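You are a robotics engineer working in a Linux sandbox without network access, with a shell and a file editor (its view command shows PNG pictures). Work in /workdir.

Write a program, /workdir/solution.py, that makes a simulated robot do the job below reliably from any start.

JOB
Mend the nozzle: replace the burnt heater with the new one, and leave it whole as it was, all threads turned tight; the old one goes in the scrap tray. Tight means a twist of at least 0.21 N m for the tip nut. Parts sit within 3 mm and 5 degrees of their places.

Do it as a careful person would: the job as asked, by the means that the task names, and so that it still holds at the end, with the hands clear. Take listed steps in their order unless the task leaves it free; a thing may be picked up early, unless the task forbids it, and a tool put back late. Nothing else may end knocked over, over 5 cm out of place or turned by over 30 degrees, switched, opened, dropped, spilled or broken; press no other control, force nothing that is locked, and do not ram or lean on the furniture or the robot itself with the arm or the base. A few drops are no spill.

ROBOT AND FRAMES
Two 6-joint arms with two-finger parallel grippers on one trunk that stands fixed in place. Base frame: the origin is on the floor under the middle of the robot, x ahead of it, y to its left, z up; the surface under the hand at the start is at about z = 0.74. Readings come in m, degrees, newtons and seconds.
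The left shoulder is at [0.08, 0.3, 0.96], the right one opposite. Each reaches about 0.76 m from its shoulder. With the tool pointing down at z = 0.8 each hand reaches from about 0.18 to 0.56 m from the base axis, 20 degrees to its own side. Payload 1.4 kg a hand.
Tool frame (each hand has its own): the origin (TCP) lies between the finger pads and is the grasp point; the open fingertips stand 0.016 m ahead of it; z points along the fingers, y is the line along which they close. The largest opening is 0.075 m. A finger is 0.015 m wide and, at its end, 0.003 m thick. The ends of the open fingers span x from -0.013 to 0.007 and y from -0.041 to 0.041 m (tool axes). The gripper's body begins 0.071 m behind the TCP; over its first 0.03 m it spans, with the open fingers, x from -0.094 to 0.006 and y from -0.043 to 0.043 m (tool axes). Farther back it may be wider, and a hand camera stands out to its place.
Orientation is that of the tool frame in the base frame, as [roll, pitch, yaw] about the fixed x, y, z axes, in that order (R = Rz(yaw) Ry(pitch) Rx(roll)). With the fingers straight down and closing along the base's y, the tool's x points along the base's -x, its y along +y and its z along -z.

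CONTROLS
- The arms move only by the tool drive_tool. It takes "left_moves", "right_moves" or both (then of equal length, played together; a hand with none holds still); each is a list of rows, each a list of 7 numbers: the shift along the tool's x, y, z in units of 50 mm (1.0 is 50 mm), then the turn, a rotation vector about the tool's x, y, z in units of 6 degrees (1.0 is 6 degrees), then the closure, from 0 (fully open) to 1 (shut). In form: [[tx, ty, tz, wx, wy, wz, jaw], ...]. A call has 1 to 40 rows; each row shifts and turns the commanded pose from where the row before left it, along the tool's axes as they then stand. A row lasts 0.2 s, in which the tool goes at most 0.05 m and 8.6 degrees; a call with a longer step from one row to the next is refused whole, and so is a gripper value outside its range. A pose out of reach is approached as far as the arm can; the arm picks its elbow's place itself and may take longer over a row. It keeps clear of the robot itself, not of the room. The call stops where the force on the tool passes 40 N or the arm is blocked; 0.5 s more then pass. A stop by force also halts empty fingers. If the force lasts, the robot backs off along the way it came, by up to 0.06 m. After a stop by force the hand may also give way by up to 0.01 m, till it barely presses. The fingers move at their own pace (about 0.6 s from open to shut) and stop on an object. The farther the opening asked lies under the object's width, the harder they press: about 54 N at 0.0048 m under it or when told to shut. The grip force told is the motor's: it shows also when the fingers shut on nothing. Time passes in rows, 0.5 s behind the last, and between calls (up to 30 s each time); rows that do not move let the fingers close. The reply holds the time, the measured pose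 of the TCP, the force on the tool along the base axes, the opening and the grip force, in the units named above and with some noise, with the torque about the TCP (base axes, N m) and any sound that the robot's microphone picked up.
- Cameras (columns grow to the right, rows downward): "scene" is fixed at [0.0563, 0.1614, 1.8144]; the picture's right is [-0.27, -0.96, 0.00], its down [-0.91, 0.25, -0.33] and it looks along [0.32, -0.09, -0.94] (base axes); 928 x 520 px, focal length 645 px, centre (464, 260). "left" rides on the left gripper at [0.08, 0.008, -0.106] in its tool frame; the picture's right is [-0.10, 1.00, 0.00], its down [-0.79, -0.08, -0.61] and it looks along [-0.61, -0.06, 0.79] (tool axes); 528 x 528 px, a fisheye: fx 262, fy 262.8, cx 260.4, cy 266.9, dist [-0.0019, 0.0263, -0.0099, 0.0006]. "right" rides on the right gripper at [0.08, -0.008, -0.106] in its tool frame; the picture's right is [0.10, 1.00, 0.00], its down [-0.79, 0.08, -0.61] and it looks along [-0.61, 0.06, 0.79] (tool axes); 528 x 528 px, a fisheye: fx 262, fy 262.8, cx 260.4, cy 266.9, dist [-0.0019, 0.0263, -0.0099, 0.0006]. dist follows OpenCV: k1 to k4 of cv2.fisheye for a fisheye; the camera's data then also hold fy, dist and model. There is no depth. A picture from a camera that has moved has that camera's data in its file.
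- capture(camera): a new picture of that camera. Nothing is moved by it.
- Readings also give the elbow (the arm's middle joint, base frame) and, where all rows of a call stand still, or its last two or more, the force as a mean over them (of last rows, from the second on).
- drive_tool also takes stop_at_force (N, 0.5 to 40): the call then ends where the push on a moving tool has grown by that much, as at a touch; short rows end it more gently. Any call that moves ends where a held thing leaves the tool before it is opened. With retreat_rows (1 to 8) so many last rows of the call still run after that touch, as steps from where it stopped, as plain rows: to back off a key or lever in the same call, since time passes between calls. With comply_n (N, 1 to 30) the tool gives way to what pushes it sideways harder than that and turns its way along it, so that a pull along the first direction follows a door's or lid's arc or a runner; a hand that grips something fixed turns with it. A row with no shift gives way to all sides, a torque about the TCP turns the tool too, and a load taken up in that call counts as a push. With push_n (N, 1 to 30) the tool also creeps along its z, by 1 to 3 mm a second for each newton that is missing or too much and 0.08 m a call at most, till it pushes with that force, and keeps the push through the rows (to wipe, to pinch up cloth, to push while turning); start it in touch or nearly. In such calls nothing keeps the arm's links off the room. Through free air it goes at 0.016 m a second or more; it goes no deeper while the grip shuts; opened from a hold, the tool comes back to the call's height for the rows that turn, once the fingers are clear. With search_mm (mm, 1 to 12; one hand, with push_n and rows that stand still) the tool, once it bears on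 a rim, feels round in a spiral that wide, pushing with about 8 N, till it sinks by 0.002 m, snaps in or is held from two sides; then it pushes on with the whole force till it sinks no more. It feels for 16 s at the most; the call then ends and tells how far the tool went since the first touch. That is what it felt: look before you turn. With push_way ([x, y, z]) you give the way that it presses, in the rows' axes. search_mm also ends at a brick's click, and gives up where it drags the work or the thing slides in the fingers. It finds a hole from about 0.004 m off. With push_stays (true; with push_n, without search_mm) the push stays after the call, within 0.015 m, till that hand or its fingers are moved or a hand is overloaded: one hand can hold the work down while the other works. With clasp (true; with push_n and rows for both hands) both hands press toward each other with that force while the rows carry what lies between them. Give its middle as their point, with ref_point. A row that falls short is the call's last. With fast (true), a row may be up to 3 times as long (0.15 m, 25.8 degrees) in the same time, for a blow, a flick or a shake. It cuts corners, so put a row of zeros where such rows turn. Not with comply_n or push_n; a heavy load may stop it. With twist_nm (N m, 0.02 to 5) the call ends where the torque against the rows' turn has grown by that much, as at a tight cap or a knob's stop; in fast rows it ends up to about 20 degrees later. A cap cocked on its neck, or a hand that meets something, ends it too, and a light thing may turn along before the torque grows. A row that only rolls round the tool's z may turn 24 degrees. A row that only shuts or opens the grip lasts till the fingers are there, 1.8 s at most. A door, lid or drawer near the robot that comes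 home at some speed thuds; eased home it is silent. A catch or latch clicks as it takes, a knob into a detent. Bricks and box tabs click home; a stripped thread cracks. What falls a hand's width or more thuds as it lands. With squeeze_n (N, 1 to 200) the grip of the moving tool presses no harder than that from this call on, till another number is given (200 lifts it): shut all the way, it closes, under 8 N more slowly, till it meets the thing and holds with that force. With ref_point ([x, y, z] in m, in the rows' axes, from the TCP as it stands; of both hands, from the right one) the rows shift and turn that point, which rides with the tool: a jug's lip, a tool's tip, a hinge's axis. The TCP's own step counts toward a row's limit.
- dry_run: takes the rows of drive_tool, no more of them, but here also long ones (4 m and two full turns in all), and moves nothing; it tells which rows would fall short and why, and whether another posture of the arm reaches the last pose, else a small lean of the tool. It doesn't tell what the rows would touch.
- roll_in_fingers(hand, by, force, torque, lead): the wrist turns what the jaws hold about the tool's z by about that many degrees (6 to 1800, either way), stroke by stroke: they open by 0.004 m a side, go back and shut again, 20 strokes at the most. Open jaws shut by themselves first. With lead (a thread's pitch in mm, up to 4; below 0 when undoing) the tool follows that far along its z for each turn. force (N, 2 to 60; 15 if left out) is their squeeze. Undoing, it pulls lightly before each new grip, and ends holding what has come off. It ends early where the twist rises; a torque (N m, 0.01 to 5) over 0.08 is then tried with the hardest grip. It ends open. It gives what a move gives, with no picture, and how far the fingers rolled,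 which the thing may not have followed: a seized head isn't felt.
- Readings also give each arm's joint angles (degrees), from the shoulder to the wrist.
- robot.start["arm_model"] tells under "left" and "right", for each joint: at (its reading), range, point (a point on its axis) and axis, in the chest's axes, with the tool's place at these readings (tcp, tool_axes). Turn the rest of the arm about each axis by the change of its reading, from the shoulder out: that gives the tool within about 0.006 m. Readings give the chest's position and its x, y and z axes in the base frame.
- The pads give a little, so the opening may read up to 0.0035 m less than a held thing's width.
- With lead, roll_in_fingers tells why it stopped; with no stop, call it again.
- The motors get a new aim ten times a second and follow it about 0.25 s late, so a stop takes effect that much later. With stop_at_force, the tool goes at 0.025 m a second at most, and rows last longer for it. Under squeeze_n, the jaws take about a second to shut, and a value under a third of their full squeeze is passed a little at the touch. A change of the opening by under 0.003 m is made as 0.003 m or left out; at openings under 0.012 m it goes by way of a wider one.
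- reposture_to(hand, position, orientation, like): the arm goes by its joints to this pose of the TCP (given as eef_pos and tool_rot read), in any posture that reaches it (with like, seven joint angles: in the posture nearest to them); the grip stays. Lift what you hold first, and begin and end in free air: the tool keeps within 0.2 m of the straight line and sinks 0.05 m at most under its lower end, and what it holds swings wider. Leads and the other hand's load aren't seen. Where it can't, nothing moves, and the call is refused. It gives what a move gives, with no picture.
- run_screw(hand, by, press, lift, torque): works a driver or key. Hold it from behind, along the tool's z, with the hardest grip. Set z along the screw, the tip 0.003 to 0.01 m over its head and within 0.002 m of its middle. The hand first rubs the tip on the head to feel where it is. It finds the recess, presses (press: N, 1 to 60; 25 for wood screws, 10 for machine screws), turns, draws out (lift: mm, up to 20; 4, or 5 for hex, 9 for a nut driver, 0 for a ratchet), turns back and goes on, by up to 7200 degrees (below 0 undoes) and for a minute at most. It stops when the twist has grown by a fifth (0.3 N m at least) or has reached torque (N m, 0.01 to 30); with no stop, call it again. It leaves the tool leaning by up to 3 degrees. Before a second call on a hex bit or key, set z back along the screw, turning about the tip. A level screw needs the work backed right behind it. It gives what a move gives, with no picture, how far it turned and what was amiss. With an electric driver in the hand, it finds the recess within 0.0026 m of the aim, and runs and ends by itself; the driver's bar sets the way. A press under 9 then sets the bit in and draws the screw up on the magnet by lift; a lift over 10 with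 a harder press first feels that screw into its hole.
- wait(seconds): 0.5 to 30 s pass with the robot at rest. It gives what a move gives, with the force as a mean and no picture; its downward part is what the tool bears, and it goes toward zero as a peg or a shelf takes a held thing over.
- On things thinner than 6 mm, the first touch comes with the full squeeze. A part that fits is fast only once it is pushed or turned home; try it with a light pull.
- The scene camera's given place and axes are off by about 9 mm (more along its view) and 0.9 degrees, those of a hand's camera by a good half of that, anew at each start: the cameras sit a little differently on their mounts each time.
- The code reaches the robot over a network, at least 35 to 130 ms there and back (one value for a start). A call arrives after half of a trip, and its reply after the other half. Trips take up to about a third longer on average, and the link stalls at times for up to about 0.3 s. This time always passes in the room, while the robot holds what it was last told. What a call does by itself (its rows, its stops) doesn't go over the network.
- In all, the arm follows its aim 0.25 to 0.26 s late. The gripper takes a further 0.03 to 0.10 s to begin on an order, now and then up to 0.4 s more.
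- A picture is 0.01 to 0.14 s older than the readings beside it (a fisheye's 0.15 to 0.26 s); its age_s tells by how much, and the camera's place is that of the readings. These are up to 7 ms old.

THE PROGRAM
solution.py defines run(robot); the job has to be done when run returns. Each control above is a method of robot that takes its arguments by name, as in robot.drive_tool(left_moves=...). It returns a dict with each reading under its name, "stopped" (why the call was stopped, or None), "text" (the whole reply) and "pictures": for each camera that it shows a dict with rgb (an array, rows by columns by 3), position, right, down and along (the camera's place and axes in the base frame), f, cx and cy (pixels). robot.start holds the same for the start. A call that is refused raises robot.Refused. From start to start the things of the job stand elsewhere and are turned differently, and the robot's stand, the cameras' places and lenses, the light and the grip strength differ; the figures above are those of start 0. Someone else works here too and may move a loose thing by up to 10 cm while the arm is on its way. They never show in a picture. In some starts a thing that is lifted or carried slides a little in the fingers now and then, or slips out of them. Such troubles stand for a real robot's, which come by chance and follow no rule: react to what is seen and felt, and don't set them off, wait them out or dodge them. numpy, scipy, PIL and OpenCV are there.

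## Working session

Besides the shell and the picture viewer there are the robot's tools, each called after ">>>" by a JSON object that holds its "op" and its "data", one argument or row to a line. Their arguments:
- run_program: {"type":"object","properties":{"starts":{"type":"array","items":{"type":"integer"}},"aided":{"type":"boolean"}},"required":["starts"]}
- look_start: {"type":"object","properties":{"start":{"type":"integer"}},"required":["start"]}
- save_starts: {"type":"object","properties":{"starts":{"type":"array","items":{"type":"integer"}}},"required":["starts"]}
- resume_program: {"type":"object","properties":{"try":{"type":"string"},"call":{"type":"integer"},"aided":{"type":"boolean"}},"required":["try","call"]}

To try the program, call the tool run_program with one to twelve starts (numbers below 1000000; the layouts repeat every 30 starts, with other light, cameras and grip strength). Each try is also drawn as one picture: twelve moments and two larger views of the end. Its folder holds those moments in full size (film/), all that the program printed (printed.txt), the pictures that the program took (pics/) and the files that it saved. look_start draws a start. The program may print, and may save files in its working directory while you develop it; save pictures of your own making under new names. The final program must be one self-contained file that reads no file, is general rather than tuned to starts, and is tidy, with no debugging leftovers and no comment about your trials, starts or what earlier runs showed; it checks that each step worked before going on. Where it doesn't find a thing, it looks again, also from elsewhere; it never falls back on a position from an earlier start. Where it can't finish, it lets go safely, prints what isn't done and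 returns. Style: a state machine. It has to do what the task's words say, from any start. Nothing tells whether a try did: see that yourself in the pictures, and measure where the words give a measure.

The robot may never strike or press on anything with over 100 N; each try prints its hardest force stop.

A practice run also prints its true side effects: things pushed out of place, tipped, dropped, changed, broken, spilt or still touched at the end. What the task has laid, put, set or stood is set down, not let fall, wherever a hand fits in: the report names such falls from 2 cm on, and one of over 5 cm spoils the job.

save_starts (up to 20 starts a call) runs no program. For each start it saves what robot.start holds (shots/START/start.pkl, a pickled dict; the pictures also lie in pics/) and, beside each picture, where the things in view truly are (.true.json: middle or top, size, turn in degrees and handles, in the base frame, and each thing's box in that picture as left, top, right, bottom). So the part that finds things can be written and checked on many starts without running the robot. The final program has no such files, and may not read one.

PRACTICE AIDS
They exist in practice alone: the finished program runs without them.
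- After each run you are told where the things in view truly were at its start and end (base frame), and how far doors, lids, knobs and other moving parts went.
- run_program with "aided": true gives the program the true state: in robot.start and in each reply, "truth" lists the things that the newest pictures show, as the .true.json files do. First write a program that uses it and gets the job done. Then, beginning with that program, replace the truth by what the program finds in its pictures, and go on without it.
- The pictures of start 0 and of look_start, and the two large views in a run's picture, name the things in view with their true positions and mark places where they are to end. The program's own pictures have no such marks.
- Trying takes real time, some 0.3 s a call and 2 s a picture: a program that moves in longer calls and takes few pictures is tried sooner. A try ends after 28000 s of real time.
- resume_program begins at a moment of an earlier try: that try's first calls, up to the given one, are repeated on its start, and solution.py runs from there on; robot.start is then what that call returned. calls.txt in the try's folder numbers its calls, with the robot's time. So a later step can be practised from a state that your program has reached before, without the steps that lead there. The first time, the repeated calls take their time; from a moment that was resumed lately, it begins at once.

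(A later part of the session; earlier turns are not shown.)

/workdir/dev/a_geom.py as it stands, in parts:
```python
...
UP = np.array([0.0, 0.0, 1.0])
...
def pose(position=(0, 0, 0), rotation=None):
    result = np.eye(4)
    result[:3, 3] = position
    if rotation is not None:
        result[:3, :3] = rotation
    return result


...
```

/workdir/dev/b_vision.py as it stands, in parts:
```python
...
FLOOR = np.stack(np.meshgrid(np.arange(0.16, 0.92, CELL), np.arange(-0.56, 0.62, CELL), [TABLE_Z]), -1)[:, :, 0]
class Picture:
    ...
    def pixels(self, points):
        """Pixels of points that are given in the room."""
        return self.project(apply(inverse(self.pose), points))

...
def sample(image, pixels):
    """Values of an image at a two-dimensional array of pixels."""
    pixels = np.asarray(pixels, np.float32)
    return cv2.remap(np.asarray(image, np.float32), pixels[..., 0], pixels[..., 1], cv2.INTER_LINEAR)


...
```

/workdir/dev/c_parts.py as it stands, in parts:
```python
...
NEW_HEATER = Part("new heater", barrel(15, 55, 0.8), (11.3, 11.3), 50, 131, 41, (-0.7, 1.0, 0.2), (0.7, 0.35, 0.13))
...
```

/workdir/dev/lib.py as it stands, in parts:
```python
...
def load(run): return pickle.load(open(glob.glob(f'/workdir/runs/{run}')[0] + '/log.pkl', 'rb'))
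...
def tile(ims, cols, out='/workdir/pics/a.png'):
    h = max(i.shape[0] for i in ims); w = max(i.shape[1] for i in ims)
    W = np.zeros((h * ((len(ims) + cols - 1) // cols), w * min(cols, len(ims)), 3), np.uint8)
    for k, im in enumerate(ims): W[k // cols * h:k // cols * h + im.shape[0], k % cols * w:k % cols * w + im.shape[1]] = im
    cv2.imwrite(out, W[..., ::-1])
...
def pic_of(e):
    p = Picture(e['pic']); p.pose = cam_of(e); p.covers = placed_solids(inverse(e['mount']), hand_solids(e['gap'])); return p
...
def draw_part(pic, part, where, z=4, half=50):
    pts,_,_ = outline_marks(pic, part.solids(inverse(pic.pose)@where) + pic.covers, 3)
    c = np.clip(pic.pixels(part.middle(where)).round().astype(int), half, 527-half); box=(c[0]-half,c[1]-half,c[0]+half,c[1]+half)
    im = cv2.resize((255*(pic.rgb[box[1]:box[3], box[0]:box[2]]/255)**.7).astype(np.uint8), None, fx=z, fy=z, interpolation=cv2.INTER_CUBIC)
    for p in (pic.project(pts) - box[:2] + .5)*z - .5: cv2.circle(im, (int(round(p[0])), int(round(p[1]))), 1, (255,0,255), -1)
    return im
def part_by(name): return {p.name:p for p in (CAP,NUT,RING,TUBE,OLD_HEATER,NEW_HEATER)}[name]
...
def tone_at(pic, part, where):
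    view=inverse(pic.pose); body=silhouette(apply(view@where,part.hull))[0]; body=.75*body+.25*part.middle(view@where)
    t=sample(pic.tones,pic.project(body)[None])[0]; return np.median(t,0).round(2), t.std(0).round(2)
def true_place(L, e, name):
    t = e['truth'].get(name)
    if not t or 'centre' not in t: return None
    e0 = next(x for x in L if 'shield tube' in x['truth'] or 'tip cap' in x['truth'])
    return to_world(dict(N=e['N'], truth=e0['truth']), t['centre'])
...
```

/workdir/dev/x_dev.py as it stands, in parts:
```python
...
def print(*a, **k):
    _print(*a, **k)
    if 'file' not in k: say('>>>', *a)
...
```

>>> {"op": "run_program", "data": {
  "starts": [5,2,3,7],
  "aided": true
}}

```text
start 5: the program ran to its end; ended at 905 s after 650 calls; force stops 0; side effects: none; picture: runs/023_start5/film.png
truly, at the start (base frame, m): new heater middle [0.537, 0.319, 0.768], turned -35.0 degrees; shield tube middle [0.48, 0.2, 0.823], turned -90.0 degrees; insulating ring middle [0.48, 0.2, 0.853], turned -90.0 degrees; tip nut middle [0.48, 0.2, 0.865], turned -90.0 degrees; tip cap middle [0.48, 0.2, 0.881], turned -90.0 degrees; burnt heater middle [0.48, 0.2, 0.817], turned -90.0 degrees; scrap top [0.512, 0.014, 0.744], turned 22.0 degrees; core middle [0.249, 0.18, 0.764], turned -78.0 degrees; scrap tray middle [0.512, 0.014, 0.754], turned 22.0 degrees; leaflet middle [0.755, 0.088, 0.873], turned -87.0 degrees
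truly, at the end (base frame, m): shield tube middle [0.48, 0.2, 0.823], turned -82.0 degrees; insulating ring middle [0.48, 0.2, 0.853], turned -90.0 degrees; tip nut middle [0.48, 0.2, 0.865], turned -61.0 degrees; tip cap middle [0.48, 0.2, 0.881], turned -88.0 degrees; burnt heater middle [0.512, 0.014, 0.771], turned -120.0 degrees; scrap top [0.512, 0.014, 0.744], turned 22.0 degrees; core middle [0.249, 0.18, 0.764], turned -78.0 degrees
The nozzle is mended.
end wind_up clock 905.0 calls 650

start 2: the program ran to its end; ended at 615 s after 343 calls; force stops 0; side effects: none; picture: runs/023_start2/film.png
truly, at the start (base frame, m): new heater middle [0.557, -0.076, 0.768], turned -3.0 degrees; shield tube middle [0.48, 0.05, 0.823], turned -90.0 degrees; insulating ring middle [0.48, 0.05, 0.853], turned -90.0 degrees; tip nut middle [0.48, 0.05, 0.865], turned -90.0 degrees; tip cap middle [0.48, 0.05, 0.881], turned -90.0 degrees; burnt heater middle [0.48, 0.05, 0.817], turned -90.0 degrees; scrap top [0.5, -0.23, 0.744], turned -90.0 degrees; scrap tray middle [0.5, -0.23, 0.754], turned -90.0 degrees; core middle [0.249, 0.03, 0.764], turned -78.0 degrees; leaflet middle [0.697, 0.001, 0.873], turned -87.0 degrees
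truly, at the end (base frame, m): new heater middle [0.557, -0.076, 0.768], turned -3.0 degrees; shield tube middle [0.358, 0.129, 0.765], turned -89.0 degrees; insulating ring middle [0.458, 0.255, 0.745], turned -65.0 degrees; tip nut middle [0.358, 0.205, 0.746], turned -47.0 degrees; tip cap middle [0.427, 0.189, 0.748], turned -76.0 degrees; burnt heater middle [0.496, -0.238, 0.771], turned -142.0 degrees; scrap top [0.5, -0.23, 0.744], turned -90.0 degrees; scrap tray middle [0.5, -0.23, 0.754], turned -90.0 degrees; core middle [0.249, 0.03, 0.764], turned -78.0 degrees
Trouble: the new heater isn't where it was.
Trouble: the new heater isn't where it was.
The new heater is nowhere to be seen.
Not done: the new heater isn't fitted; the shield tube isn't fitted; the insulating ring isn't fitted; the tip nut isn't fitted; the tip cap isn't fitted; the tip nut isn't tightened.
end wind_up clock 614.6 calls 343

start 3: the program ran to its end; ended at 1178 s after 845 calls; force stops 0; side effects: none; picture: runs/023_start3/film.png
truly, at the start (base frame, m): new heater middle [0.646, -0.066, 0.768], turned 50.0 degrees; shield tube middle [0.48, 0.1, 0.823], turned -90.0 degrees; insulating ring middle [0.48, 0.1, 0.853], turned -90.0 degrees; tip nut middle [0.48, 0.1, 0.865], turned -90.0 degrees; tip cap middle [0.48, 0.1, 0.881], turned -90.0 degrees; burnt heater middle [0.48, 0.1, 0.817], turned -90.0 degrees; scrap top [0.5, -0.18, 0.744], turned -90.0 degrees; scrap tray middle [0.5, -0.18, 0.754], turned -90.0 degrees; leaflet middle [0.675, 0.215, 0.873], turned -93.0 degrees; core middle [0.249, 0.08, 0.764], turned -78.0 degrees
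truly, at the end (base frame, m): new heater middle [0.48, 0.1, 0.817], turned 87.0 degrees; shield tube middle [0.48, 0.1, 0.823], turned -146.0 degrees; insulating ring middle [0.48, 0.1, 0.853], turned 39.0 degrees; tip nut middle [0.48, 0.1, 0.865], turned -81.0 degrees; tip cap middle [0.48, 0.1, 0.881], turned -90.0 degrees; burnt heater middle [0.5, -0.181, 0.771], turned 99.0 degrees; scrap top [0.5, -0.18, 0.744], turned -90.0 degrees; scrap tray middle [0.5, -0.18, 0.754], turned -90.0 degrees; leaflet middle [0.675, 0.215, 0.873], turned -93.0 degrees; core middle [0.249, 0.08, 0.764], turned -78.0 degrees
Trouble: the burnt heater has left the fingers.
The nozzle is mended.
end wind_up clock 1177.7 calls 845

start 7: the program ran to its end; ended at 951 s after 701 calls; force stops 0; side effects: none; picture: runs/023_start7/film.png
truly, at the start (base frame, m): new heater middle [0.574, -0.01, 0.768], turned 83.0 degrees; shield tube middle [0.48, 0.05, 0.823], turned -90.0 degrees; insulating ring middle [0.48, 0.05, 0.853], turned -90.0 degrees; tip nut middle [0.48, 0.05, 0.865], turned -90.0 degrees; tip cap middle [0.48, 0.05, 0.881], turned -90.0 degrees; burnt heater middle [0.48, 0.05, 0.817], turned -90.0 degrees; scrap top [0.456, -0.197, 0.744], turned 146.0 degrees; scrap tray middle [0.456, -0.197, 0.754], turned 146.0 degrees; core middle [0.249, 0.03, 0.764], turned -78.0 degrees
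truly, at the end (base frame, m): new heater middle [0.48, 0.05, 0.817], turned 111.0 degrees; shield tube middle [0.48, 0.05, 0.823], turned -91.0 degrees; insulating ring middle [0.48, 0.05, 0.853], turned -93.0 degrees; tip nut middle [0.48, 0.05, 0.865], turned -86.0 degrees; tip cap middle [0.48, 0.05, 0.881], turned -89.0 degrees; burnt heater middle [0.451, -0.179, 0.771], turned -118.0 degrees; scrap top [0.456, -0.197, 0.744], turned 146.0 degrees; scrap tray middle [0.456, -0.197, 0.754], turned 146.0 degrees; core middle [0.249, 0.03, 0.764], turned -78.0 degrees
Trouble: the new heater sits 11 mm above its seat.
The nozzle is mended.
end wind_up clock 951.4 calls 701
```

```bash
cd /workdir/runs; grep -v '^\[.*\]       [lr] n=' 023_start2/dev.txt | awk 'NR<=22 || NR>=85' | cut -c1-230 | head -150
```

```text
[   0    0.0] == survey part=None arm=left stack=5 cpu=0
[   7   11.2]   look#0 sighted=True trim=[ 0.1 -1.  -0.2  0.  -0.2  0.1]
[   7   11.2]   tray True [ 492.3 -236.9  736.2]
[   9   15.8]   look#1 sighted=True trim=[-0.3  1.4 -0.3 -0.1 -0.3 -0.1]
[   9   15.8]   tray True [ 489.7 -233.3  740.1]
[  11   23.5]   look#2 sighted=True trim=[ 1.8  0.2 -0.8 -0.3  0.4  0.1]
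[  11   23.5]   tray True [ 491.7 -236.8  737.2]
[  13   28.1]   look#3 sighted=True trim=[-0.1 -1.4  0.3  0.3  0.2 -0. ]
[  13   28.1]   tray True [ 494.2 -234.3  738. ]
[  13   28.1]   spot new heater r=0.35 -> True [548.6 -75.2 740.2] axis=[-0.   -0.01  1.  ] err=[-0.7  1.2 -0.3] truetilt=0 scores=[(0.52, 1), (0.52, 1), (0.52, 1), (0.52, 1)]
[  13   28.1] == take_off part=tip cap arm=left stack=5 cpu=3
[  16   33.4]   look#4 sighted=True trim=[-0.5 -1.4 -0.1  0.  -0.6 -0. ]
[  16   33.4]   on_post tip cap at [ -0.8  -0.1 131.7] yaw=60.0 lean=0.2 share=0.79 true z=132.5 yaw=30.0 tilt=0
[  18   34.8]   look#5 sighted=True trim=[ 1.1 -0.3 -0.   0.1 -0.4  0.2]
[  24   41.2] == draw_off part=tip cap arm=left stack=5 cpu=3
[  25   43.2]    !! None ['heard: pop']
[  26   43.2]   look#6 sighted=True trim=[ 0.5  0.1 -0.4 -0.1 -0.2 -0. ] held share=0.69 foot_in_tool=[ 4.3 -0.1 16.8] axis=[-0.326  0.    -0.945] lean=0.4 foot=[ -2.4   1.7 167.7] err=[-1.4  0.7  0.2] truetilt=1
[  26   43.2] == park part=tip cap arm=left stack=4 cpu=4
[  28   48.5]   look#7 sighted=False trim=[ 0.5  0.1 -0.4 -0.1 -0.2 -0. ] held share=0.66 foot_in_tool=[ 4.7 -0.  16.1] axis=[-0.32  -0.002 -0.948] lean=0.4 foot=[-58.7 140.5  65.8] err=[-2.2  2.3  2.3] truetilt=1
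[  38   60.0]   look#8 sighted=False trim=[ 0.5  0.1 -0.4 -0.1 -0.2 -0. ]
[  38   60.0]   spot tip cap r=0.025 -> True [419.2 190.6 743. ] axis=[-0. -0.  1.] err=[-1.   1.7  3.5] truetilt=0 scores=[(0.88, 1)]
[  38   60.0] == unscrew part=tip nut arm=left stack=4 cpu=4
[ 268  430.3] == pick_up part=new heater arm=right stack=0 cpu=20
[ 269  434.1] == pick_up part=new heater arm=left stack=0 cpu=20
[ 272  441.8]   look#39 sighted=False trim=[ 0.5 -0.5 -2.6  0.2  0.  -0.1]
[ 272  441.8]   spot new heater r=0.025 -> True [547.1 -75.2 736.2] axis=[ 0.01 -0.    1.  ] err=[-1.9  1.2 -4.3] truetilt=0 scores=[(0.38, 1)]
[ 274  443.6]   look#40 sighted=False trim=[ 0.5 -0.5 -2.6  0.2  0.  -0.1]
[ 274  443.6]   spot new heater r=0.025 -> False False ('true', array([549.2, -76.5, 768. ]), 0, [])
[ 274  443.6]   spot new heater r=0.125 -> False False ('true', array([549.2, -76.5, 768. ]), 0, [])
[ 274  443.6] >>> Trouble: the new heater isn't where it was.
[ 274  443.6] == recover part=new heater arm=left stack=0 cpu=21
[ 276  445.5] == seek part=new heater arm=left stack=0 cpu=22
[ 278  448.9]   look#41 sighted=True trim=[-0.  -0.5 -1.1  0.2 -0.2  0. ]
[ 278  448.9]   spot new heater r=0.3 -> True [548.3 -76.  740.1] axis=[0. 0. 1.] err=[-0.9  0.7 -0.4] truetilt=0 scores=[(0.59, 1), (0.21, 0), (0.21, 0), (0.12, 0)]
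[ 278  448.9] == pick_up part=new heater arm=left stack=0 cpu=22
[ 281  454.0]   look#42 sighted=False trim=[-0.  -0.5 -1.1  0.2 -0.2  0. ]
[ 281  454.0]   spot new heater r=0.025 -> False False ('true', array([549.2, -76.5, 768. ]), 0, [(0.37, 1)])
[ 281  454.0]   spot new heater r=0.125 -> False False ('true', array([549.2, -76.5, 768. ]), 0, [(0.37, 1)])
[ 281  454.0] >>> Trouble: the new heater isn't where it was.
[ 281  454.0] == recover part=new heater arm=left stack=0 cpu=23
[ 283  456.1] == seek part=new heater arm=left stack=0 cpu=23
[ 285  459.1]   look#43 sighted=True trim=[-0.2 -0.6 -0.8  0.2 -0.2  0. ]
[ 285  459.1]   spot new heater r=0.3 -> False False ('true', array([549.2, -76.5, 768. ]), 0, [(0.55, 1), (0.24, 0), (0.22, 0), (0.12, 0)])
[ 287  463.8]   look#44 sighted=True trim=[ 0.   0.3  0.3  0.1 -0.2 -0.1]
[ 287  463.8]   spot new heater r=0.3 -> False False ('true', array([549.2, -76.5, 768. ]), 0, [(0.45, 1), (0.28, 0), (0.26, 0), (0.11, 0)])
[ 289  471.7]   look#45 sighted=True trim=[-0.3 -1.5 -1.1  0.2 -0.   0.2]
[ 289  471.7]   spot new heater r=0.3 -> False False ('true', array([549.2, -76.5, 768. ]), 0, [(0.53, 1), (0.34, 0), (0.33, 0), (0.27, 0)])
[ 291  476.1]   look#46 sighted=True trim=[-0.5 -0.8 -0.9  0.1 -0.1 -0.1]
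[ 291  476.1]   spot new heater r=0.3 -> False False ('true', array([549.2, -76.5, 768. ]), 0, [(0.52, 1), (0.18, 0), (0.18, 0), (0.15, 0)])
[ 293  480.1]   look#47 sighted=True trim=[-1.5 -0.5  1.   0.3  0.1  0. ]
[ 293  480.1]   spot new heater r=0.3 -> False False ('true', array([549.2, -76.5, 768. ]), 0, [(0.24, 1), (0.24, 1), (0.15, 0), (0.13, 0)])
[ 295  484.8]   look#48 sighted=True trim=[-1.2  1.  -0.1 -0.1 -0.3 -0.2]
[ 295  484.8]   spot new heater r=0.3 -> False False ('true', array([549.2, -76.5, 768. ]), 0, [(0.55, 1), (0.54, 1), (0.2, 0), (0.16, 0)])
[ 297  492.7]   look#49 sighted=True trim=[-2.1 -0.1 -0.1 -0.1 -0.1  0.2]
[ 297  492.7]   spot new heater r=0.3 -> False False ('true', array([549.2, -76.5, 768. ]), 0, [(0.08, 0), (0.0, 0), (0.0, 0), (0.0, 0)])
[ 299  496.9]   look#50 sighted=True trim=[-2.2  0.   0.2 -0.  -0.1 -0.1]
[ 299  496.9]   spot new heater r=0.3 -> False False ('true', array([549.2, -76.5, 768. ]), 0, [])
[ 301  500.2]   look#51 sighted=False trim=[-2.2  0.   0.2 -0.  -0.1 -0.1]
[ 301  500.2]   spot new heater r=0.3 -> False False ('true', array([549.2, -76.5, 768. ]), 0, [])
[ 303  504.6]   look#52 sighted=False trim=[-2.2  0.   0.2 -0.  -0.1 -0.1]
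[ 303  504.6]   spot new heater r=0.3 -> False False ('true', array([549.2, -76.5, 768. ]), 0, [])
[ 305  512.0]   look#53 sighted=False trim=[-2.2  0.   0.2 -0.  -0.1 -0.1]
[ 305  512.0]   spot new heater r=0.3 -> False False ('true', array([549.2, -76.5, 768. ]), 0, [])
[ 307  516.2]   look#54 sighted=False trim=[-2.2  0.   0.2 -0.  -0.1 -0.1]
[ 307  516.2]   spot new heater r=0.3 -> False False ('true', array([549.2, -76.5, 768. ]), 0, [])
[ 309  520.2]   look#55 sighted=True trim=[-0.2 -0.4 -0.5  0.  -0.2 -0.1]
[ 309  520.2]   spot new heater r=0.3 -> False False ('true', array([549.2, -76.5, 768. ]), 0, [(0.58, 1), (0.57, 1), (0.24, 0), (0.2, 0)])
[ 311  525.1]   look#56 sighted=True trim=[ 0.   0.5  0.1  0.1 -0.2 -0.1]
[ 311  525.1]   spot new heater r=0.3 -> False False ('true', array([549.2, -76.5, 768. ]), 0, [(0.49, 1), (0.48, 1), (0.23, 0), (0.21, 0)])
[ 313  533.1]   look#57 sighted=True trim=[-0.5 -1.3 -1.   0.2 -0.   0.2]
[ 313  533.1]   spot new heater r=0.3 -> False False ('true', array([549.2, -76.5, 768. ]), 0, [(0.59, 1), (0.59, 1), (0.3, 0), (0.29, 0)])
[ 315  537.6]   look#58 sighted=True trim=[-0.  -0.2  0.5  0.   0.3 -0.1]
[ 315  537.6]   spot new heater r=0.3 -> False False ('true', array([549.2, -76.5, 768. ]), 0, [(0.58, 1), (0.58, 1), (0.24, 0), (0.23, 0)])
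[ 318  547.3]   look#59 sighted=False trim=[ 0.4 -0.1 -1.3  0.1 -0.   0.1]
[ 318  547.3]   spot new heater r=0.3 -> False False ('true', array([549.2, -76.5, 768. ]), 0, [(0.54, 1), (0.51, 1), (0.23, 0), (0.23, 0)])
[ 320  552.1]   look#60 sighted=False trim=[ 0.4 -0.1 -1.3  0.1 -0.   0.1]
[ 320  552.1]   spot new heater r=0.3 -> False False ('true', array([549.2, -76.5, 768. ]), 0, [(0.5, 1), (0.48, 1), (0.2, 0), (0.2, 0)])
[ 322  559.9]   look#61 sighted=True trim=[-0.7 -0.6  1.8 -0.2 -0.  -0.1]
[ 322  559.9]   spot new heater r=0.3 -> False False ('true', array([549.2, -76.5, 768. ]), 0, [(0.45, 1), (0.45, 1), (0.27, 0), (0.27, 0)])
[ 324  564.6]   look#62 sighted=False trim=[-0.7 -0.6  1.8 -0.2 -0.  -0.1]
[ 324  564.6]   spot new heater r=0.3 -> False False ('true', array([549.2, -76.5, 768. ]), 0, [(0.46, 1), (0.44, 1), (0.18, 0), (0.18, 0)])
[ 326  568.4]   look#63 sighted=False trim=[-0.7 -0.6  1.8 -0.2 -0.  -0.1]
[ 326  568.4]   spot new heater r=0.3 -> False False ('true', array([549.2, -76.5, 768. ]), 0, [(0.41, 1), (0.22, 0), (0.2, 0), (0.15, 0)])
[ 328  573.2]   look#64 sighted=False trim=[-0.7 -0.6  1.8 -0.2 -0.  -0.1]
[ 328  573.2]   spot new heater r=0.3 -> False False ('true', array([549.2, -76.5, 768. ]), 0, [(0.13, 0), (0.13, 0), (0.0, 1), (0.0, 0)])
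[ 330  581.2]   look#65 sighted=False trim=[-0.7 -0.6  1.8 -0.2 -0.  -0.1]
[ 330  581.2]   spot new heater r=0.3 -> False False ('true', array([549.2, -76.5, 768. ]), 0, [(0.18, 1), (0.12, 0), (0.11, 0), (0.11, 0)])
[ 332  585.5]   look#66 sighted=False trim=[-0.7 -0.6  1.8 -0.2 -0.  -0.1]
[ 332  585.5]   spot new heater r=0.3 -> False False ('true', array([549.2, -76.5, 768. ]), 0, [(0.36, 1), (0.31, 1), (0.19, 0), (0.18, 0)])
[ 334  589.9]   look#67 sighted=True trim=[-2.4  0.6  1.5  0.  -0.4 -0.1]
[ 334  589.9]   spot new heater r=0.3 -> False False ('true', array([549.2, -76.5, 768. ]), 0, [(0.55, 1), (0.54, 1), (0.26, 0), (0.26, 0)])
[ 336  594.6]   look#68 sighted=True trim=[-1.1 -0.1 -0.6  0.5 -0.2 -0.2]
[ 336  594.6]   spot new heater r=0.3 -> False False ('true', array([549.2, -76.5, 768. ]), 0, [(0.5, 1), (0.5, 1), (0.16, 0), (0.14, 0)])
[ 338  602.5]   look#69 sighted=True trim=[-0.3  0.4 -1.4 -0.3 -0.2 -0. ]
[ 338  602.5]   spot new heater r=0.3 -> False False ('true', array([549.2, -76.5, 768. ]), 0, [(0.44, 1), (0.43, 1), (0.21, 0), (0.19, 0)])
[ 340  607.2]   look#70 sighted=False trim=[-0.3  0.4 -1.4 -0.3 -0.2 -0. ]
[ 340  607.2]   spot new heater r=0.3 -> False False ('true', array([549.2, -76.5, 768. ]), 0, [(0.46, 1), (0.46, 1), (0.24, 0), (0.23, 0)])
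[ 340  607.2] >>> The new heater is nowhere to be seen.
[ 340  607.2] == wind_up part=new heater arm=right stack=0 cpu=38
[ 343  614.6] >>> Not done: the new heater isn't fitted; the shield tube isn't fitted; the insulating ring isn't fitted; the tip nut isn't fitted; the tip cap isn't fitted; the tip nut isn't tightened.
```

```bash
cd /workdir/dev; cat > t7.py <<'E'
from lib import *
L=load('023_start2')
ims=[]
for k in (39,40,41,42):
    e=L[k]; p=pic_of(e); c=true_place(L,e,'new heater')
    ims.append(cv2.resize((255*(p.rgb/255)**.75).astype(np.uint8),(400,400)))
for k in (39,40,41,42):
    e=L[k]; p=pic_of(e); c=true_place(L,e,'new heater'); w=pose(c-[0,0,.0275])
    ims.append(draw_part(p,NEW_HEATER,w,z=3,half=66)); print(k,tone_at(p,NEW_HEATER,w))
tile(ims,4)
E
python3 t7.py
```

```text
39 (array([-0.4 ,  0.68,  0.26], dtype=float32), array([0.47, 0.27, 0.07], dtype=float32))
40 (array([-0.08,  0.27,  0.43], dtype=float32), array([0.43, 0.2 , 0.05], dtype=float32))
41 (array([-0.92,  1.06,  0.18], dtype=float32), array([0.53, 0.21, 0.07], dtype=float32))
42 (array([-0.34,  0.58,  0.28], dtype=float32), array([0.53, 0.24, 0.06], dtype=float32))
```

View /workdir/pics/a.png

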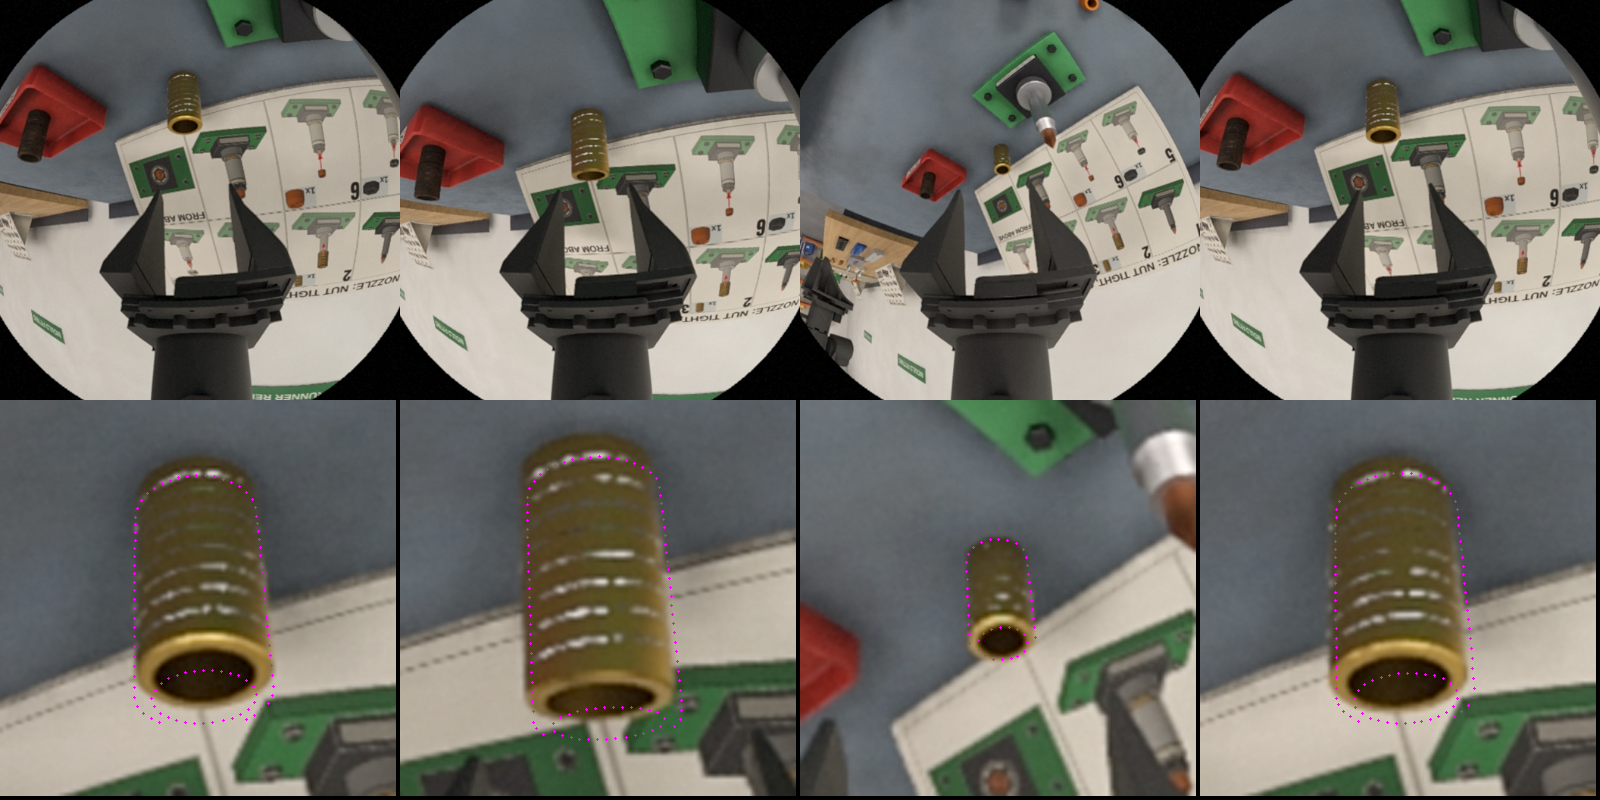

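```bash
cd /workdir/dev; cat > t8.py <<'E'
from lib import *
for run in ('023_start2','023_start3','023_start5','023_start7'):
    L=load(run); out=[]
    for k,e in enumerate(L):
        p=pic_of(e)
        def ref(F):
            px=p.pixels(F); c=sample(p.rgb,px)[sample(p.open_view,px)>.5]
            return np.median(c,0).round() if len(c)>20 else np.zeros(3), len(c)
        a,n=ref(FLOOR[20:-20:3,15:100:3]); b,m=ref(FLOOR[60:-60:3,20:90:3])
        out.append(f"{k}{e['side'][0]}:{a.astype(int)}")
    print(run,' '.join(out[::2]))
E
python3 t8.py
```

```text
023_start2 0l:[78 82 86] 2l:[86 89 92] 4l:[82 86 89] 6l:[ 92  96 101] 8l:[82 82 86] 10l:[87 92 95] 12l:[80 82 85] 14l:[83 85 88] 16l:[87 91 96] 18l:[81 84 88] 20l:[84 88 92] 22l:[82 88 91] 24l:[84 87 89] 26l:[81 79 80] 28l:[91 95 99] 30l:[84 86 89] 32l:[76 82 85] 34r:[75 79 82] 36r:[80 84 88] 38r:[76 74 75] 40l:[60 31 26] 42l:[65 48 43] 44l:[77 81 84] 46l:[85 89 93] 48l:[85 92 95] 50l:[84 89 93] 52l:[ 96 104 110] 54l:[ 93 101 106] 56l:[84 87 90] 58l:[76 81 85] 60r:[ 95  96 100] 62r:[85 87 92] 64r:[80 82 87] 66r:[70 71 75] 68r:[ 94  96 100] 70r:[80 82 86]
023_start3 0l:[ 80  93 105] 2l:[ 90 102 113] 4l:[ 85  99 111] 6l:[ 85  99 110] 8l:[ 86  99 111] 10l:[ 85  98 109] 12l:[ 94 102 110] 14l:[83 90 97] 16l:[ 79  96 108] 18l:[ 89 102 114] 20l:[ 89 103 114] 22l:[ 84  99 111] 24l:[ 89 102 113] 26l:[ 94 109 123] 28l:[ 81  94 105] 30l:[ 78  91 101] 32l:[78 90 99] 34r:[ 78  90 100] 36l:[ 86  96 107] 38l:[ 90 102 114] 40l:[ 82  94 105] 42r:[ 83  94 106] 44r:[ 91  97 104] 46r:[81 86 92] 48r:[67 78 87] 50r:[76 88 97] 52r:[ 88  99 108] 54l:[76 87 97] 56l:[ 85  99 111] 58l:[ 81  94 105] 60l:[ 86 100 112] 62l:[ 83  97 108] 64l:[ 87 101 113] 66l:[ 82  96 109] 68l:[ 89 103 115] 70l:[ 91 106 118] 72l:[ 83 101 111] 74l:[ 78  91 101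] 76l:[ 88 100 108] 78l:[ 93 110 122] 80l:[ 96 114 127] 82l:[ 81  93 104] 84l:[ 78  89 100] 86l:[ 92 107 119] 88l:[ 92 107 119]
023_start5 0l:[ 73  83 100] 2l:[ 78  88 103] 4l:[69 77 91] 6l:[74 84 99] 8l:[ 79  91 108] 10l:[ 81  91 107] 12l:[ 82  92 109] 14l:[ 75  85 101] 16l:[ 77  90 108] 18l:[75 84 99] 20l:[67 75 89] 22l:[69 82 97] 24l:[73 80 93] 26l:[74 82 99] 28l:[ 76  86 101] 30l:[ 76  86 102] 32l:[ 74  84 101] 34l:[ 88 103 122] 36l:[ 81  95 111] 38l:[ 74  84 100] 40l:[ 82  93 111] 42l:[ 81  92 110] 44l:[67 76 90] 46l:[ 77  91 109] 48l:[ 82  97 115] 50l:[67 77 91] 52l:[ 76  89 107] 54l:[ 75  89 107] 56l:[68 78 92] 58l:[ 96 110 128] 60l:[102 117 136] 62l:[104 119 138] 64l:[ 76  88 105] 66l:[ 80  92 110] 68l:[72 82 97] 70l:[ 74  85 102]
023_start7 0l:[121 130 143] 2l:[113 119 129] 4l:[110 118 127] 6l:[109 117 127] 8l:[113 116 127] 10l:[109 117 127] 12l:[111 113 118] 14l:[113 116 120] 16l:[107 118 126] 18l:[106 113 123] 20l:[109 118 128] 22l:[119 128 140] 24l:[111 116 125] 26l:[111 117 129] 28l:[107 113 122] 30l:[110 117 126] 32l:[108 115 125] 34l:[103  96 101] 36l:[110 118 128] 38l:[107 114 123] 40l:[120 127 137] 42l:[107 116 126] 44l:[117 126 137] 46l:[111 121 133] 48l:[112 121 132] 50l:[ 99 108 117] 52l:[112 120 132] 54l:[111 120 131] 56l:[107 116 126] 58l:[118 134 140] 60l:[116 126 136] 62l:[107 114 123] 64l:[134 148 160] 66l:[118 130 141] 68l:[ 96 104 113] 70l:[106 112 124] 72l:[114 123 134] 74l:[109 119 129]
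```

```bash
cd /workdir/runs; grep -n 'Trouble' 023_start3/dev.txt 023_start7/dev.txt; n=$(grep -n 'Trouble' 023_start7/dev.txt | head -1 | cut -d: -f1); sed -n "$((n-32)),$((n+14))p" 023_start7/dev.txt | cut -c1-220
```

```text
023_start3/dev.txt:297:[ 256  415.3] >>> Trouble: the burnt heater has left the fingers.
023_start7/dev.txt:328:[ 283  423.7] >>> Trouble: the new heater sits 11 mm above its seat.
[ 254  394.8]       l n=1 foot=[ -2.5   2.1 129.4] hd=-30.7 lag=[-0.2 -1.1  0.4 -1.2 -0.7 -0.1] F=[ 0. -1. -1.] Mz=0.02 gap=29.4 
[ 255  395.8]       l n=1 foot=[ -2.7   0.2 130.2] hd=-31.0 lag=[-0.1 -1.6 -0.7 -1.1 -0.4 -0. ] F=[-0. -0. -1.] Mz=0.02 gap=29.4 
[ 256  396.7]       l n=1 foot=[ -0.1   0.3 134.1] hd=-30.8 lag=[-0.2 -1.4 -0.7 -0.9  0.5 -0. ] F=[-2.  1. -3.] Mz=0.0 gap=29.4 
[ 257  397.9]       l n=2 foot=[ -2.8   1.6 127.4] hd=-31.0 lag=[ 0.   0.5  0.1 -0.8  0.1  0.1] F=[-0. -1. -1.] Mz=-0.02 gap=29.4 
[ 258  398.8]       l n=1 foot=[ -2.6   1.6 123.3] hd=-30.9 lag=[ 0.1  0.4  0.6 -1.2  0.6  0.3] F=[ 1. -1. -0.] Mz=0.0 gap=29.4 
[ 259  399.8]       l n=1 foot=[ -2.4   1.9 121. ] hd=-30.8 lag=[ 0.1 -0.3  0.6 -1.2  0.4  0. ] F=[ 1. -1. -1.] Mz=0.0 gap=29.4 
[ 260  400.8]       l n=1 foot=[ -2.8   1.6 115.8] hd=-30.9 lag=[-0.   0.4  0.7 -1.3  0.2  0.1] F=[ 0. -2. -0.] Mz=0.02 gap=29.4 
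[ 261  401.7]       l n=1 foot=[ -0.9   0.7 114.1] hd=-30.8 lag=[ 0.1  0.4  0.4 -0.7  0.5  0.2] F=[ 1. -1.  0.] Mz=0.01 gap=29.4 
[ 262  402.9]       l n=2 foot=[ -0.9   0.8 108.3] hd=-30.7 lag=[-0.1  0.4  0.7 -0.9  0.2 -0.1] F=[-1. -0.  0.] Mz=-0.02 gap=29.4 
[ 263  403.9]       l n=1 foot=[ -0.9   0.8 104.4] hd=-30.8 lag=[ 0.   0.1  0.  -0.2  0.2 -0.3] F=[ 2. -1.  0.] Mz=0.0 gap=29.4 
[ 264  404.8]       l n=1 foot=[ -1.    0.4 100.9] hd=-30.8 lag=[ 0.2  0.6  0.3 -0.7  0.3 -0.2] F=[ 1. -0.  0.] Mz=0.02 gap=29.4 
[ 265  405.8]       l n=1 foot=[-0.5  1.  95.8] hd=-30.7 lag=[-0.1  0.5  0.4 -0.4  0.4 -0.2] F=[-1. -1. -1.] Mz=0.0 gap=29.4 
[ 266  406.8]       l n=1 foot=[-0.8  0.6 92. ] hd=-30.9 lag=[ 0.   0.5  0.3 -0.3 -0.  -0.1] F=[ 1.  1. -0.] Mz=0.0 gap=29.4 
[ 267  407.7]       l n=1 foot=[-0.4  0.7 88. ] hd=-30.6 lag=[ 0.1  0.5  0.4 -0.4  0.4 -0.1] F=[2. 0. 0.] Mz=-0.01 gap=29.4 
[ 268  408.7]       l n=1 foot=[-0.6  0.6 85.8] hd=-30.8 lag=[ 0.   0.5  0.5 -0.8 -0.1 -0.3] F=[-0.  0.  0.] Mz=0.03 gap=29.4 
[ 269  409.6]       l n=1 foot=[-0.6  0.5 80. ] hd=-30.8 lag=[ 0.1  0.4  0.5 -0.6  0.3 -0.1] F=[ 1.  0. -1.] Mz=0.02 gap=29.4 
[ 270  410.6]       l n=1 foot=[-0.   0.7 77.9] hd=-30.7 lag=[-0.   0.2  0.4 -0.5  0.3 -0.1] F=[ 1. -1.  0.] Mz=0.02 gap=29.4 
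[ 271  411.5]       l n=1 foot=[-0.3  0.1 73.8] hd=-30.8 lag=[ 0.   0.6  0.5 -0.5 -0.2 -0.2] F=[1. 0. 1.] Mz=0.0 gap=29.4 
[ 272  412.5]       l n=1 foot=[-0.4  0.1 72.7] hd=-30.9 lag=[ 0.2  1.   0.7 -1.1  0.5  0. ] F=[ 1. -0.  2.] Mz=0.02 gap=29.4 
[ 273  413.7]       l n=2 foot=[-0.2  0.1 71.5] hd=-30.9 lag=[ 0.1  1.4  0.5 -1.   0.4  0.1] F=[-0. -0.  2.] Mz=0.02 gap=29.4 
[ 274  415.0]       l n=3 foot=[-0.2  0.2 60.9] hd=-30.8 lag=[0.1 0.7 0.  0.1 0.2 0. ] F=[ 1. -0.  0.] Mz=-0.01 gap=29.4 
[ 275  416.0]       l n=1 foot=[ 0.1  0.4 57.2] hd=-30.7 lag=[-0.   0.6 -0.2 -0.4  0.3 -0.1] F=[-1.  1. -1.] Mz=0.0 gap=29.4 
[ 276  416.9]       l n=1 foot=[-0.3  0.2 53.5] hd=-30.8 lag=[-0.1  0.8  0.1 -0.1 -0.1 -0.2] F=[ 0. -1.  0.] Mz=0.0 gap=29.4 
[ 277  417.9]       l n=1 foot=[-0.   0.5 49.2] hd=-30.7 lag=[-0.1  0.6 -0.3 -0.3  0.1 -0.2] F=[-0. -0. -0.] Mz=0.0 gap=29.4 
[ 278  418.9]       l n=1 foot=[-0.1  0.1 48.7] hd=-30.8 lag=[-0.   0.9  0.7 -1.  -0.2 -0.2] F=[-1. -0.  3.] Mz=0.0 gap=29.4 
[ 279  420.0]       l n=2 foot=[ 0.5  0.1 48.2] hd=-30.8 lag=[-0.1  1.4  0.8 -1.4  0.2  0. ] F=[-2.  1.  7.] Mz=0.02 gap=29.2 
[ 279  420.0] == leave_on part=new heater arm=left stack=0 cpu=15
[ 280  420.8]       l n=1 foot=[ 0.4 -0.2 49.3] hd=-30.8 lag=[ 0.   0.2 -0.1 -0.   0.  -0. ] F=[-0. -0.  1.] Mz=-0.01 gap=29.2 
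[ 281  422.0]       l n=0 grip=[ 1.6 -1.5 83.9] hd=-31.0 lag=[ 0.1  0.2 -0.1 -0.   0.1  0. ] F=[ 2. -0.  1.] Mz=-0.01 gap=54.2 
[ 282  423.7]       l n=5 grip=[  0.8  -1.  174.7] hd=-30.9 lag=[ 0.  -0.8 -1.   1.  -0.  -0.1] F=[-0.  1. -1.] Mz=-0.02 gap=54.2 
[ 283  423.7]   look#38 sighted=True trim=[-0.1  0.1 -1.   0.  -0.3 -0.1]
[ 283  423.7]   on_post new heater at [ 1.7 -0.9 61.2] yaw=0.0 lean=2.9 share=0.51 true z=50.5 yaw=52.0 tilt=0
[ 283  423.7] >>> Trouble: the new heater sits 11 mm above its seat.
[ 283  423.7] == recover part=new heater arm=left stack=1 cpu=16
[ 284  424.6]       l n=1 grip=[  0.9  -0.4 174.2] hd=-31.0 lag=[ 0.1  0.1 -0.2  0.1  0.1  0. ] F=[ 0. -1. -0.] Mz=0.0 gap=54.2 
[ 285  425.6]       l n=1 grip=[ -0.6   0.5 175.9] hd=-30.9 lag=[-0.  -0.7 -0.6  0.2 -0.  -0. ] F=[ 1. -0. -1.] Mz=-0.01 gap=54.2 
[ 285  425.6] == take_off part=new heater arm=left stack=1 cpu=16
[ 286  426.4]       l n=0 grip=[ -0.6   0.4 175.8] hd=-31.0 lag=[-0.  -0.7 -0.6  0.2  0.   0. ] F=[ 1. -0. -0.] Mz=-0.02 gap=54.2 
[ 287  429.6]       l n=12 grip=[  0.8   1.8 195.8] hd=-30.7 lag=[ 0.2  1.2 -1.6  1.3  0.6  0.1] F=[-4.  3. -1.] Mz=0.03 gap=54.2 
[ 288  429.6]   look#39 sighted=True trim=[ 0.2 -0.6  0.6 -0.2 -0.3  0. ]
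[ 288  429.6]   on_post new heater at [ 1.2 -0.6 47.2] yaw=0.0 lean=2.7 share=0.50 true z=50.5 yaw=52.0 tilt=0
[ 289  431.8]       l n=6 grip=[ 0.7  0.3 93.5] hd=-30.7 lag=[ 0.2  1.   0.1 -0.3  0.5 -0.1] F=[0. 0. 0.] Mz=-0.01 gap=54.2 
[ 290  431.8]   look#40 sighted=True trim=[ 0.4 -0.1 -0.2 -0.1 -0.2 -0. ]
[ 291  432.9]       l n=1 grip=[-0.7 -0.2 86.3] hd=-30.8 lag=[ 0.1  1.1 -0.2 -0.1  0.3 -0.2] F=[ 1. -0.  0.] Mz=-0.02 gap=54.2 
[ 292  434.1]       l n=1 grip=[-2.2 -0.2 83.3] hd=-31.2 lag=[-0.   0.9 -1.   0.5 -0.3 -0.1] F=[-0. -0.  0.] Mz=0.04 gap=54.2 
[ 293  435.0]       l n=1 grip=[ 0.5  0.1 87. ] hd=-30.8 lag=[-0.2 -0.9 -0.8  0.3  0.3  0.3] F=[-0.  0. -1.] Mz=0.01 gap=54.2 
[ 294  435.8]       l n=1 grip=[ 0.2  0.2 86.3] hd=-30.9 lag=[ 0.  -0.1  0.  -0.1  0.1  0.1] F=[ 1. -0.  0.] Mz=0.0 gap=54.2 
```

```bash
cd /workdir/dev; grep -h 'on_post' ../runs/023_start*/dev.txt | awk '{for(i=1;i<=NF;i++) if($i=="on_post"){n=$(i+1)" "$(i+2)}; match($0,/share=[0-9.]+/); s=substr($0,RSTART+6,4); a[n]=a[n]" "s} END{for(k in a) print k, a[k]}'; cat > t7.py <<'E'
from lib import *
ims=[]
for run in ('023_start7','023_start3'):
  L=load(run)
  for k,e in enumerate(L):
    if e['tag']=='leave_on' and len(ims)<8 and e['stack'][-1]!='tip cap':
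        p=pic_of(e); part=part_by(e['stack'][-1]); w=pose(e['N'][:3,3]+part.seat*UP)
        ims.append(draw_part(p,part,w,z=3,half=66))
tile(ims,4)
E
python3 t7.py; cd ../runs; sed -n 288,345p 023_start3/dev.txt | grep -v '       [lr] n=' | cut -c1-230
```

```text
shield tube  0.57 0.63 0.65 0.66 0.67 0.56 0.67
tip cap  0.79 0.76 0.76 0.71 0.74 0.77 0.76
tip nut  0.85 0.85 0.78 0.75 0.81 0.82 0.88 0.80 0.79 0.76 0.81 0.88 0.89 0.88 0.81 0.78 0.64 0.82 0.82 0.87 0.84 0.77 0.76 0.81 0.85 0.83 0.92 0.86 0.86 0.72 0.83 0.87 0.77 0.76 0.77 0.75 0.78 0.84 0.88 0.94 0.86 0.84 0.75 0.82 0.87
burnt heater  0.71 0.76 0.73 0.76
insulating ring  0.62 0.62 0.47 0.63 0.61 0.60 0.48
new heater  0.50 0.53 0.51 0.50 0.51
[ 249  406.1]   spot burnt heater r=0.025 -> True [345.6   2.6 744.5] axis=[ 0.01 -0.    1.  ] err=[-4.2 -0.   4. ] truetilt=0 scores=[(0.79, 1)]
[ 251  407.6]   look#34 sighted=False trim=[ 0.1 -0.   0.1 -0.   0.   0. ]
[ 251  407.6]   spot burnt heater r=0.025 -> True [345.3   2.5 744. ] axis=[ 0.01 -0.    1.  ] err=[-4.4 -0.2  3.5] truetilt=0 scores=[(0.78, 1)]
[ 256  415.3]    !! stopped in row 5 (right hand): the held thing left the tool; the commanded pose is now the measured one ['stopped in row 5 (right hand): the held thing left the tool; the commanded pose is now the measured one'
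[ 256  415.3] >>> Trouble: the burnt heater has left the fingers.
[ 256  415.3] == recover part=burnt heater arm=right stack=0 cpu=18
[ 259  418.2] == seek part=burnt heater arm=right stack=0 cpu=18
[ 261  420.6]   look#35 sighted=False trim=[ 0.1 -0.   0.1 -0.   0.   0. ]
[ 261  420.6]   spot burnt heater r=0.3 -> True [394.5 -77.4 757.4] axis=[-0.56  0.83 -0.  ] err=[-3.8  2.3  2.4] truetilt=90 scores=[(0.83, 0), (0.83, 0), (0.25, 0), (0.13, 0)]
[ 261  420.6] == pick_up part=burnt heater arm=right stack=0 cpu=19
[ 262  428.3] == pick_up part=burnt heater arm=left stack=0 cpu=20
[ 265  436.3]   look#36 sighted=False trim=[ 0.3  0.4 -1.1  0.3 -0.1 -0. ]
[ 265  436.3]   spot burnt heater r=0.025 -> True [397.1 -79.1 751.7] axis=[-0.57  0.82  0.03] err=[-1.2  0.5 -2.6] truetilt=90 scores=[(0.69, 0), (0.25, 0), (0.1, 0), (0.1, 0)]
[ 267  438.1]   look#37 sighted=False trim=[ 0.3  0.4 -1.1  0.3 -0.1 -0. ]
[ 267  438.1]   spot burnt heater r=0.025 -> True [391.5 -71.7 752.3] axis=[-0.54  0.84  0.02] err=[-6.3  8.3 -2.2] truetilt=90 scores=[(0.32, 0), (0.14, 0), (0.09, 0), (0.09, 0)]
[ 275  446.8]   look#38 sighted=False trim=[ 0.3  0.4 -1.1  0.3 -0.1 -0. ] held share=0.79 foot_in_tool=[-34.3   0.8  43.8] axis=[ 0.73  -0.019 -0.683] lean=87.1 foot=[ -89.8 -184.5   60.2] err=[-0.5 -1.8 -2.4] truetilt=92
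[ 275  446.8] == park part=burnt heater arm=left stack=0 cpu=22
[ 277  454.7]   look#39 sighted=True trim=[ 1.4 -0.4 -0.6  0.4 -0.1  0.2] held share=0.88 foot_in_tool=[-33.8   1.   43.4] axis=[ 0.727 -0.023 -0.686] lean=13.0 foot=[-131.4 -117.9   62. ] err=[-0.5 -0.6  0.8] truetilt=166
[ 286  464.7]   look#40 sighted=True trim=[ 1.6 -0.3 -0.8  0.5 -0.1  0.2]
[ 286  464.7]   spot burnt heater r=0.075 -> True [346.2 -14.2 740.4] axis=[-0.  0.  1.] err=[-1.1 -0.5  0.9] truetilt=180 scores=[(0.77, 1), (0.05, 0), (0.05, 0), (0.05, 0)]
[ 286  464.7] == pick_up part=burnt heater arm=left stack=0 cpu=22
[ 287  473.8] == pick_up part=burnt heater arm=right stack=0 cpu=24
[ 290  482.5]   look#41 sighted=False trim=[ 0.1 -0.   0.1 -0.   0.   0. ]
[ 290  482.5]   spot burnt heater r=0.025 -> True [342.3 -13.3 744.2] axis=[-0.   -0.01  1.  ] err=[-5.   0.1  4.7] truetilt=180 scores=[(0.84, 1)]
[ 292  484.1]   look#42 sighted=False trim=[ 0.1 -0.   0.1 -0.   0.   0. ]
```

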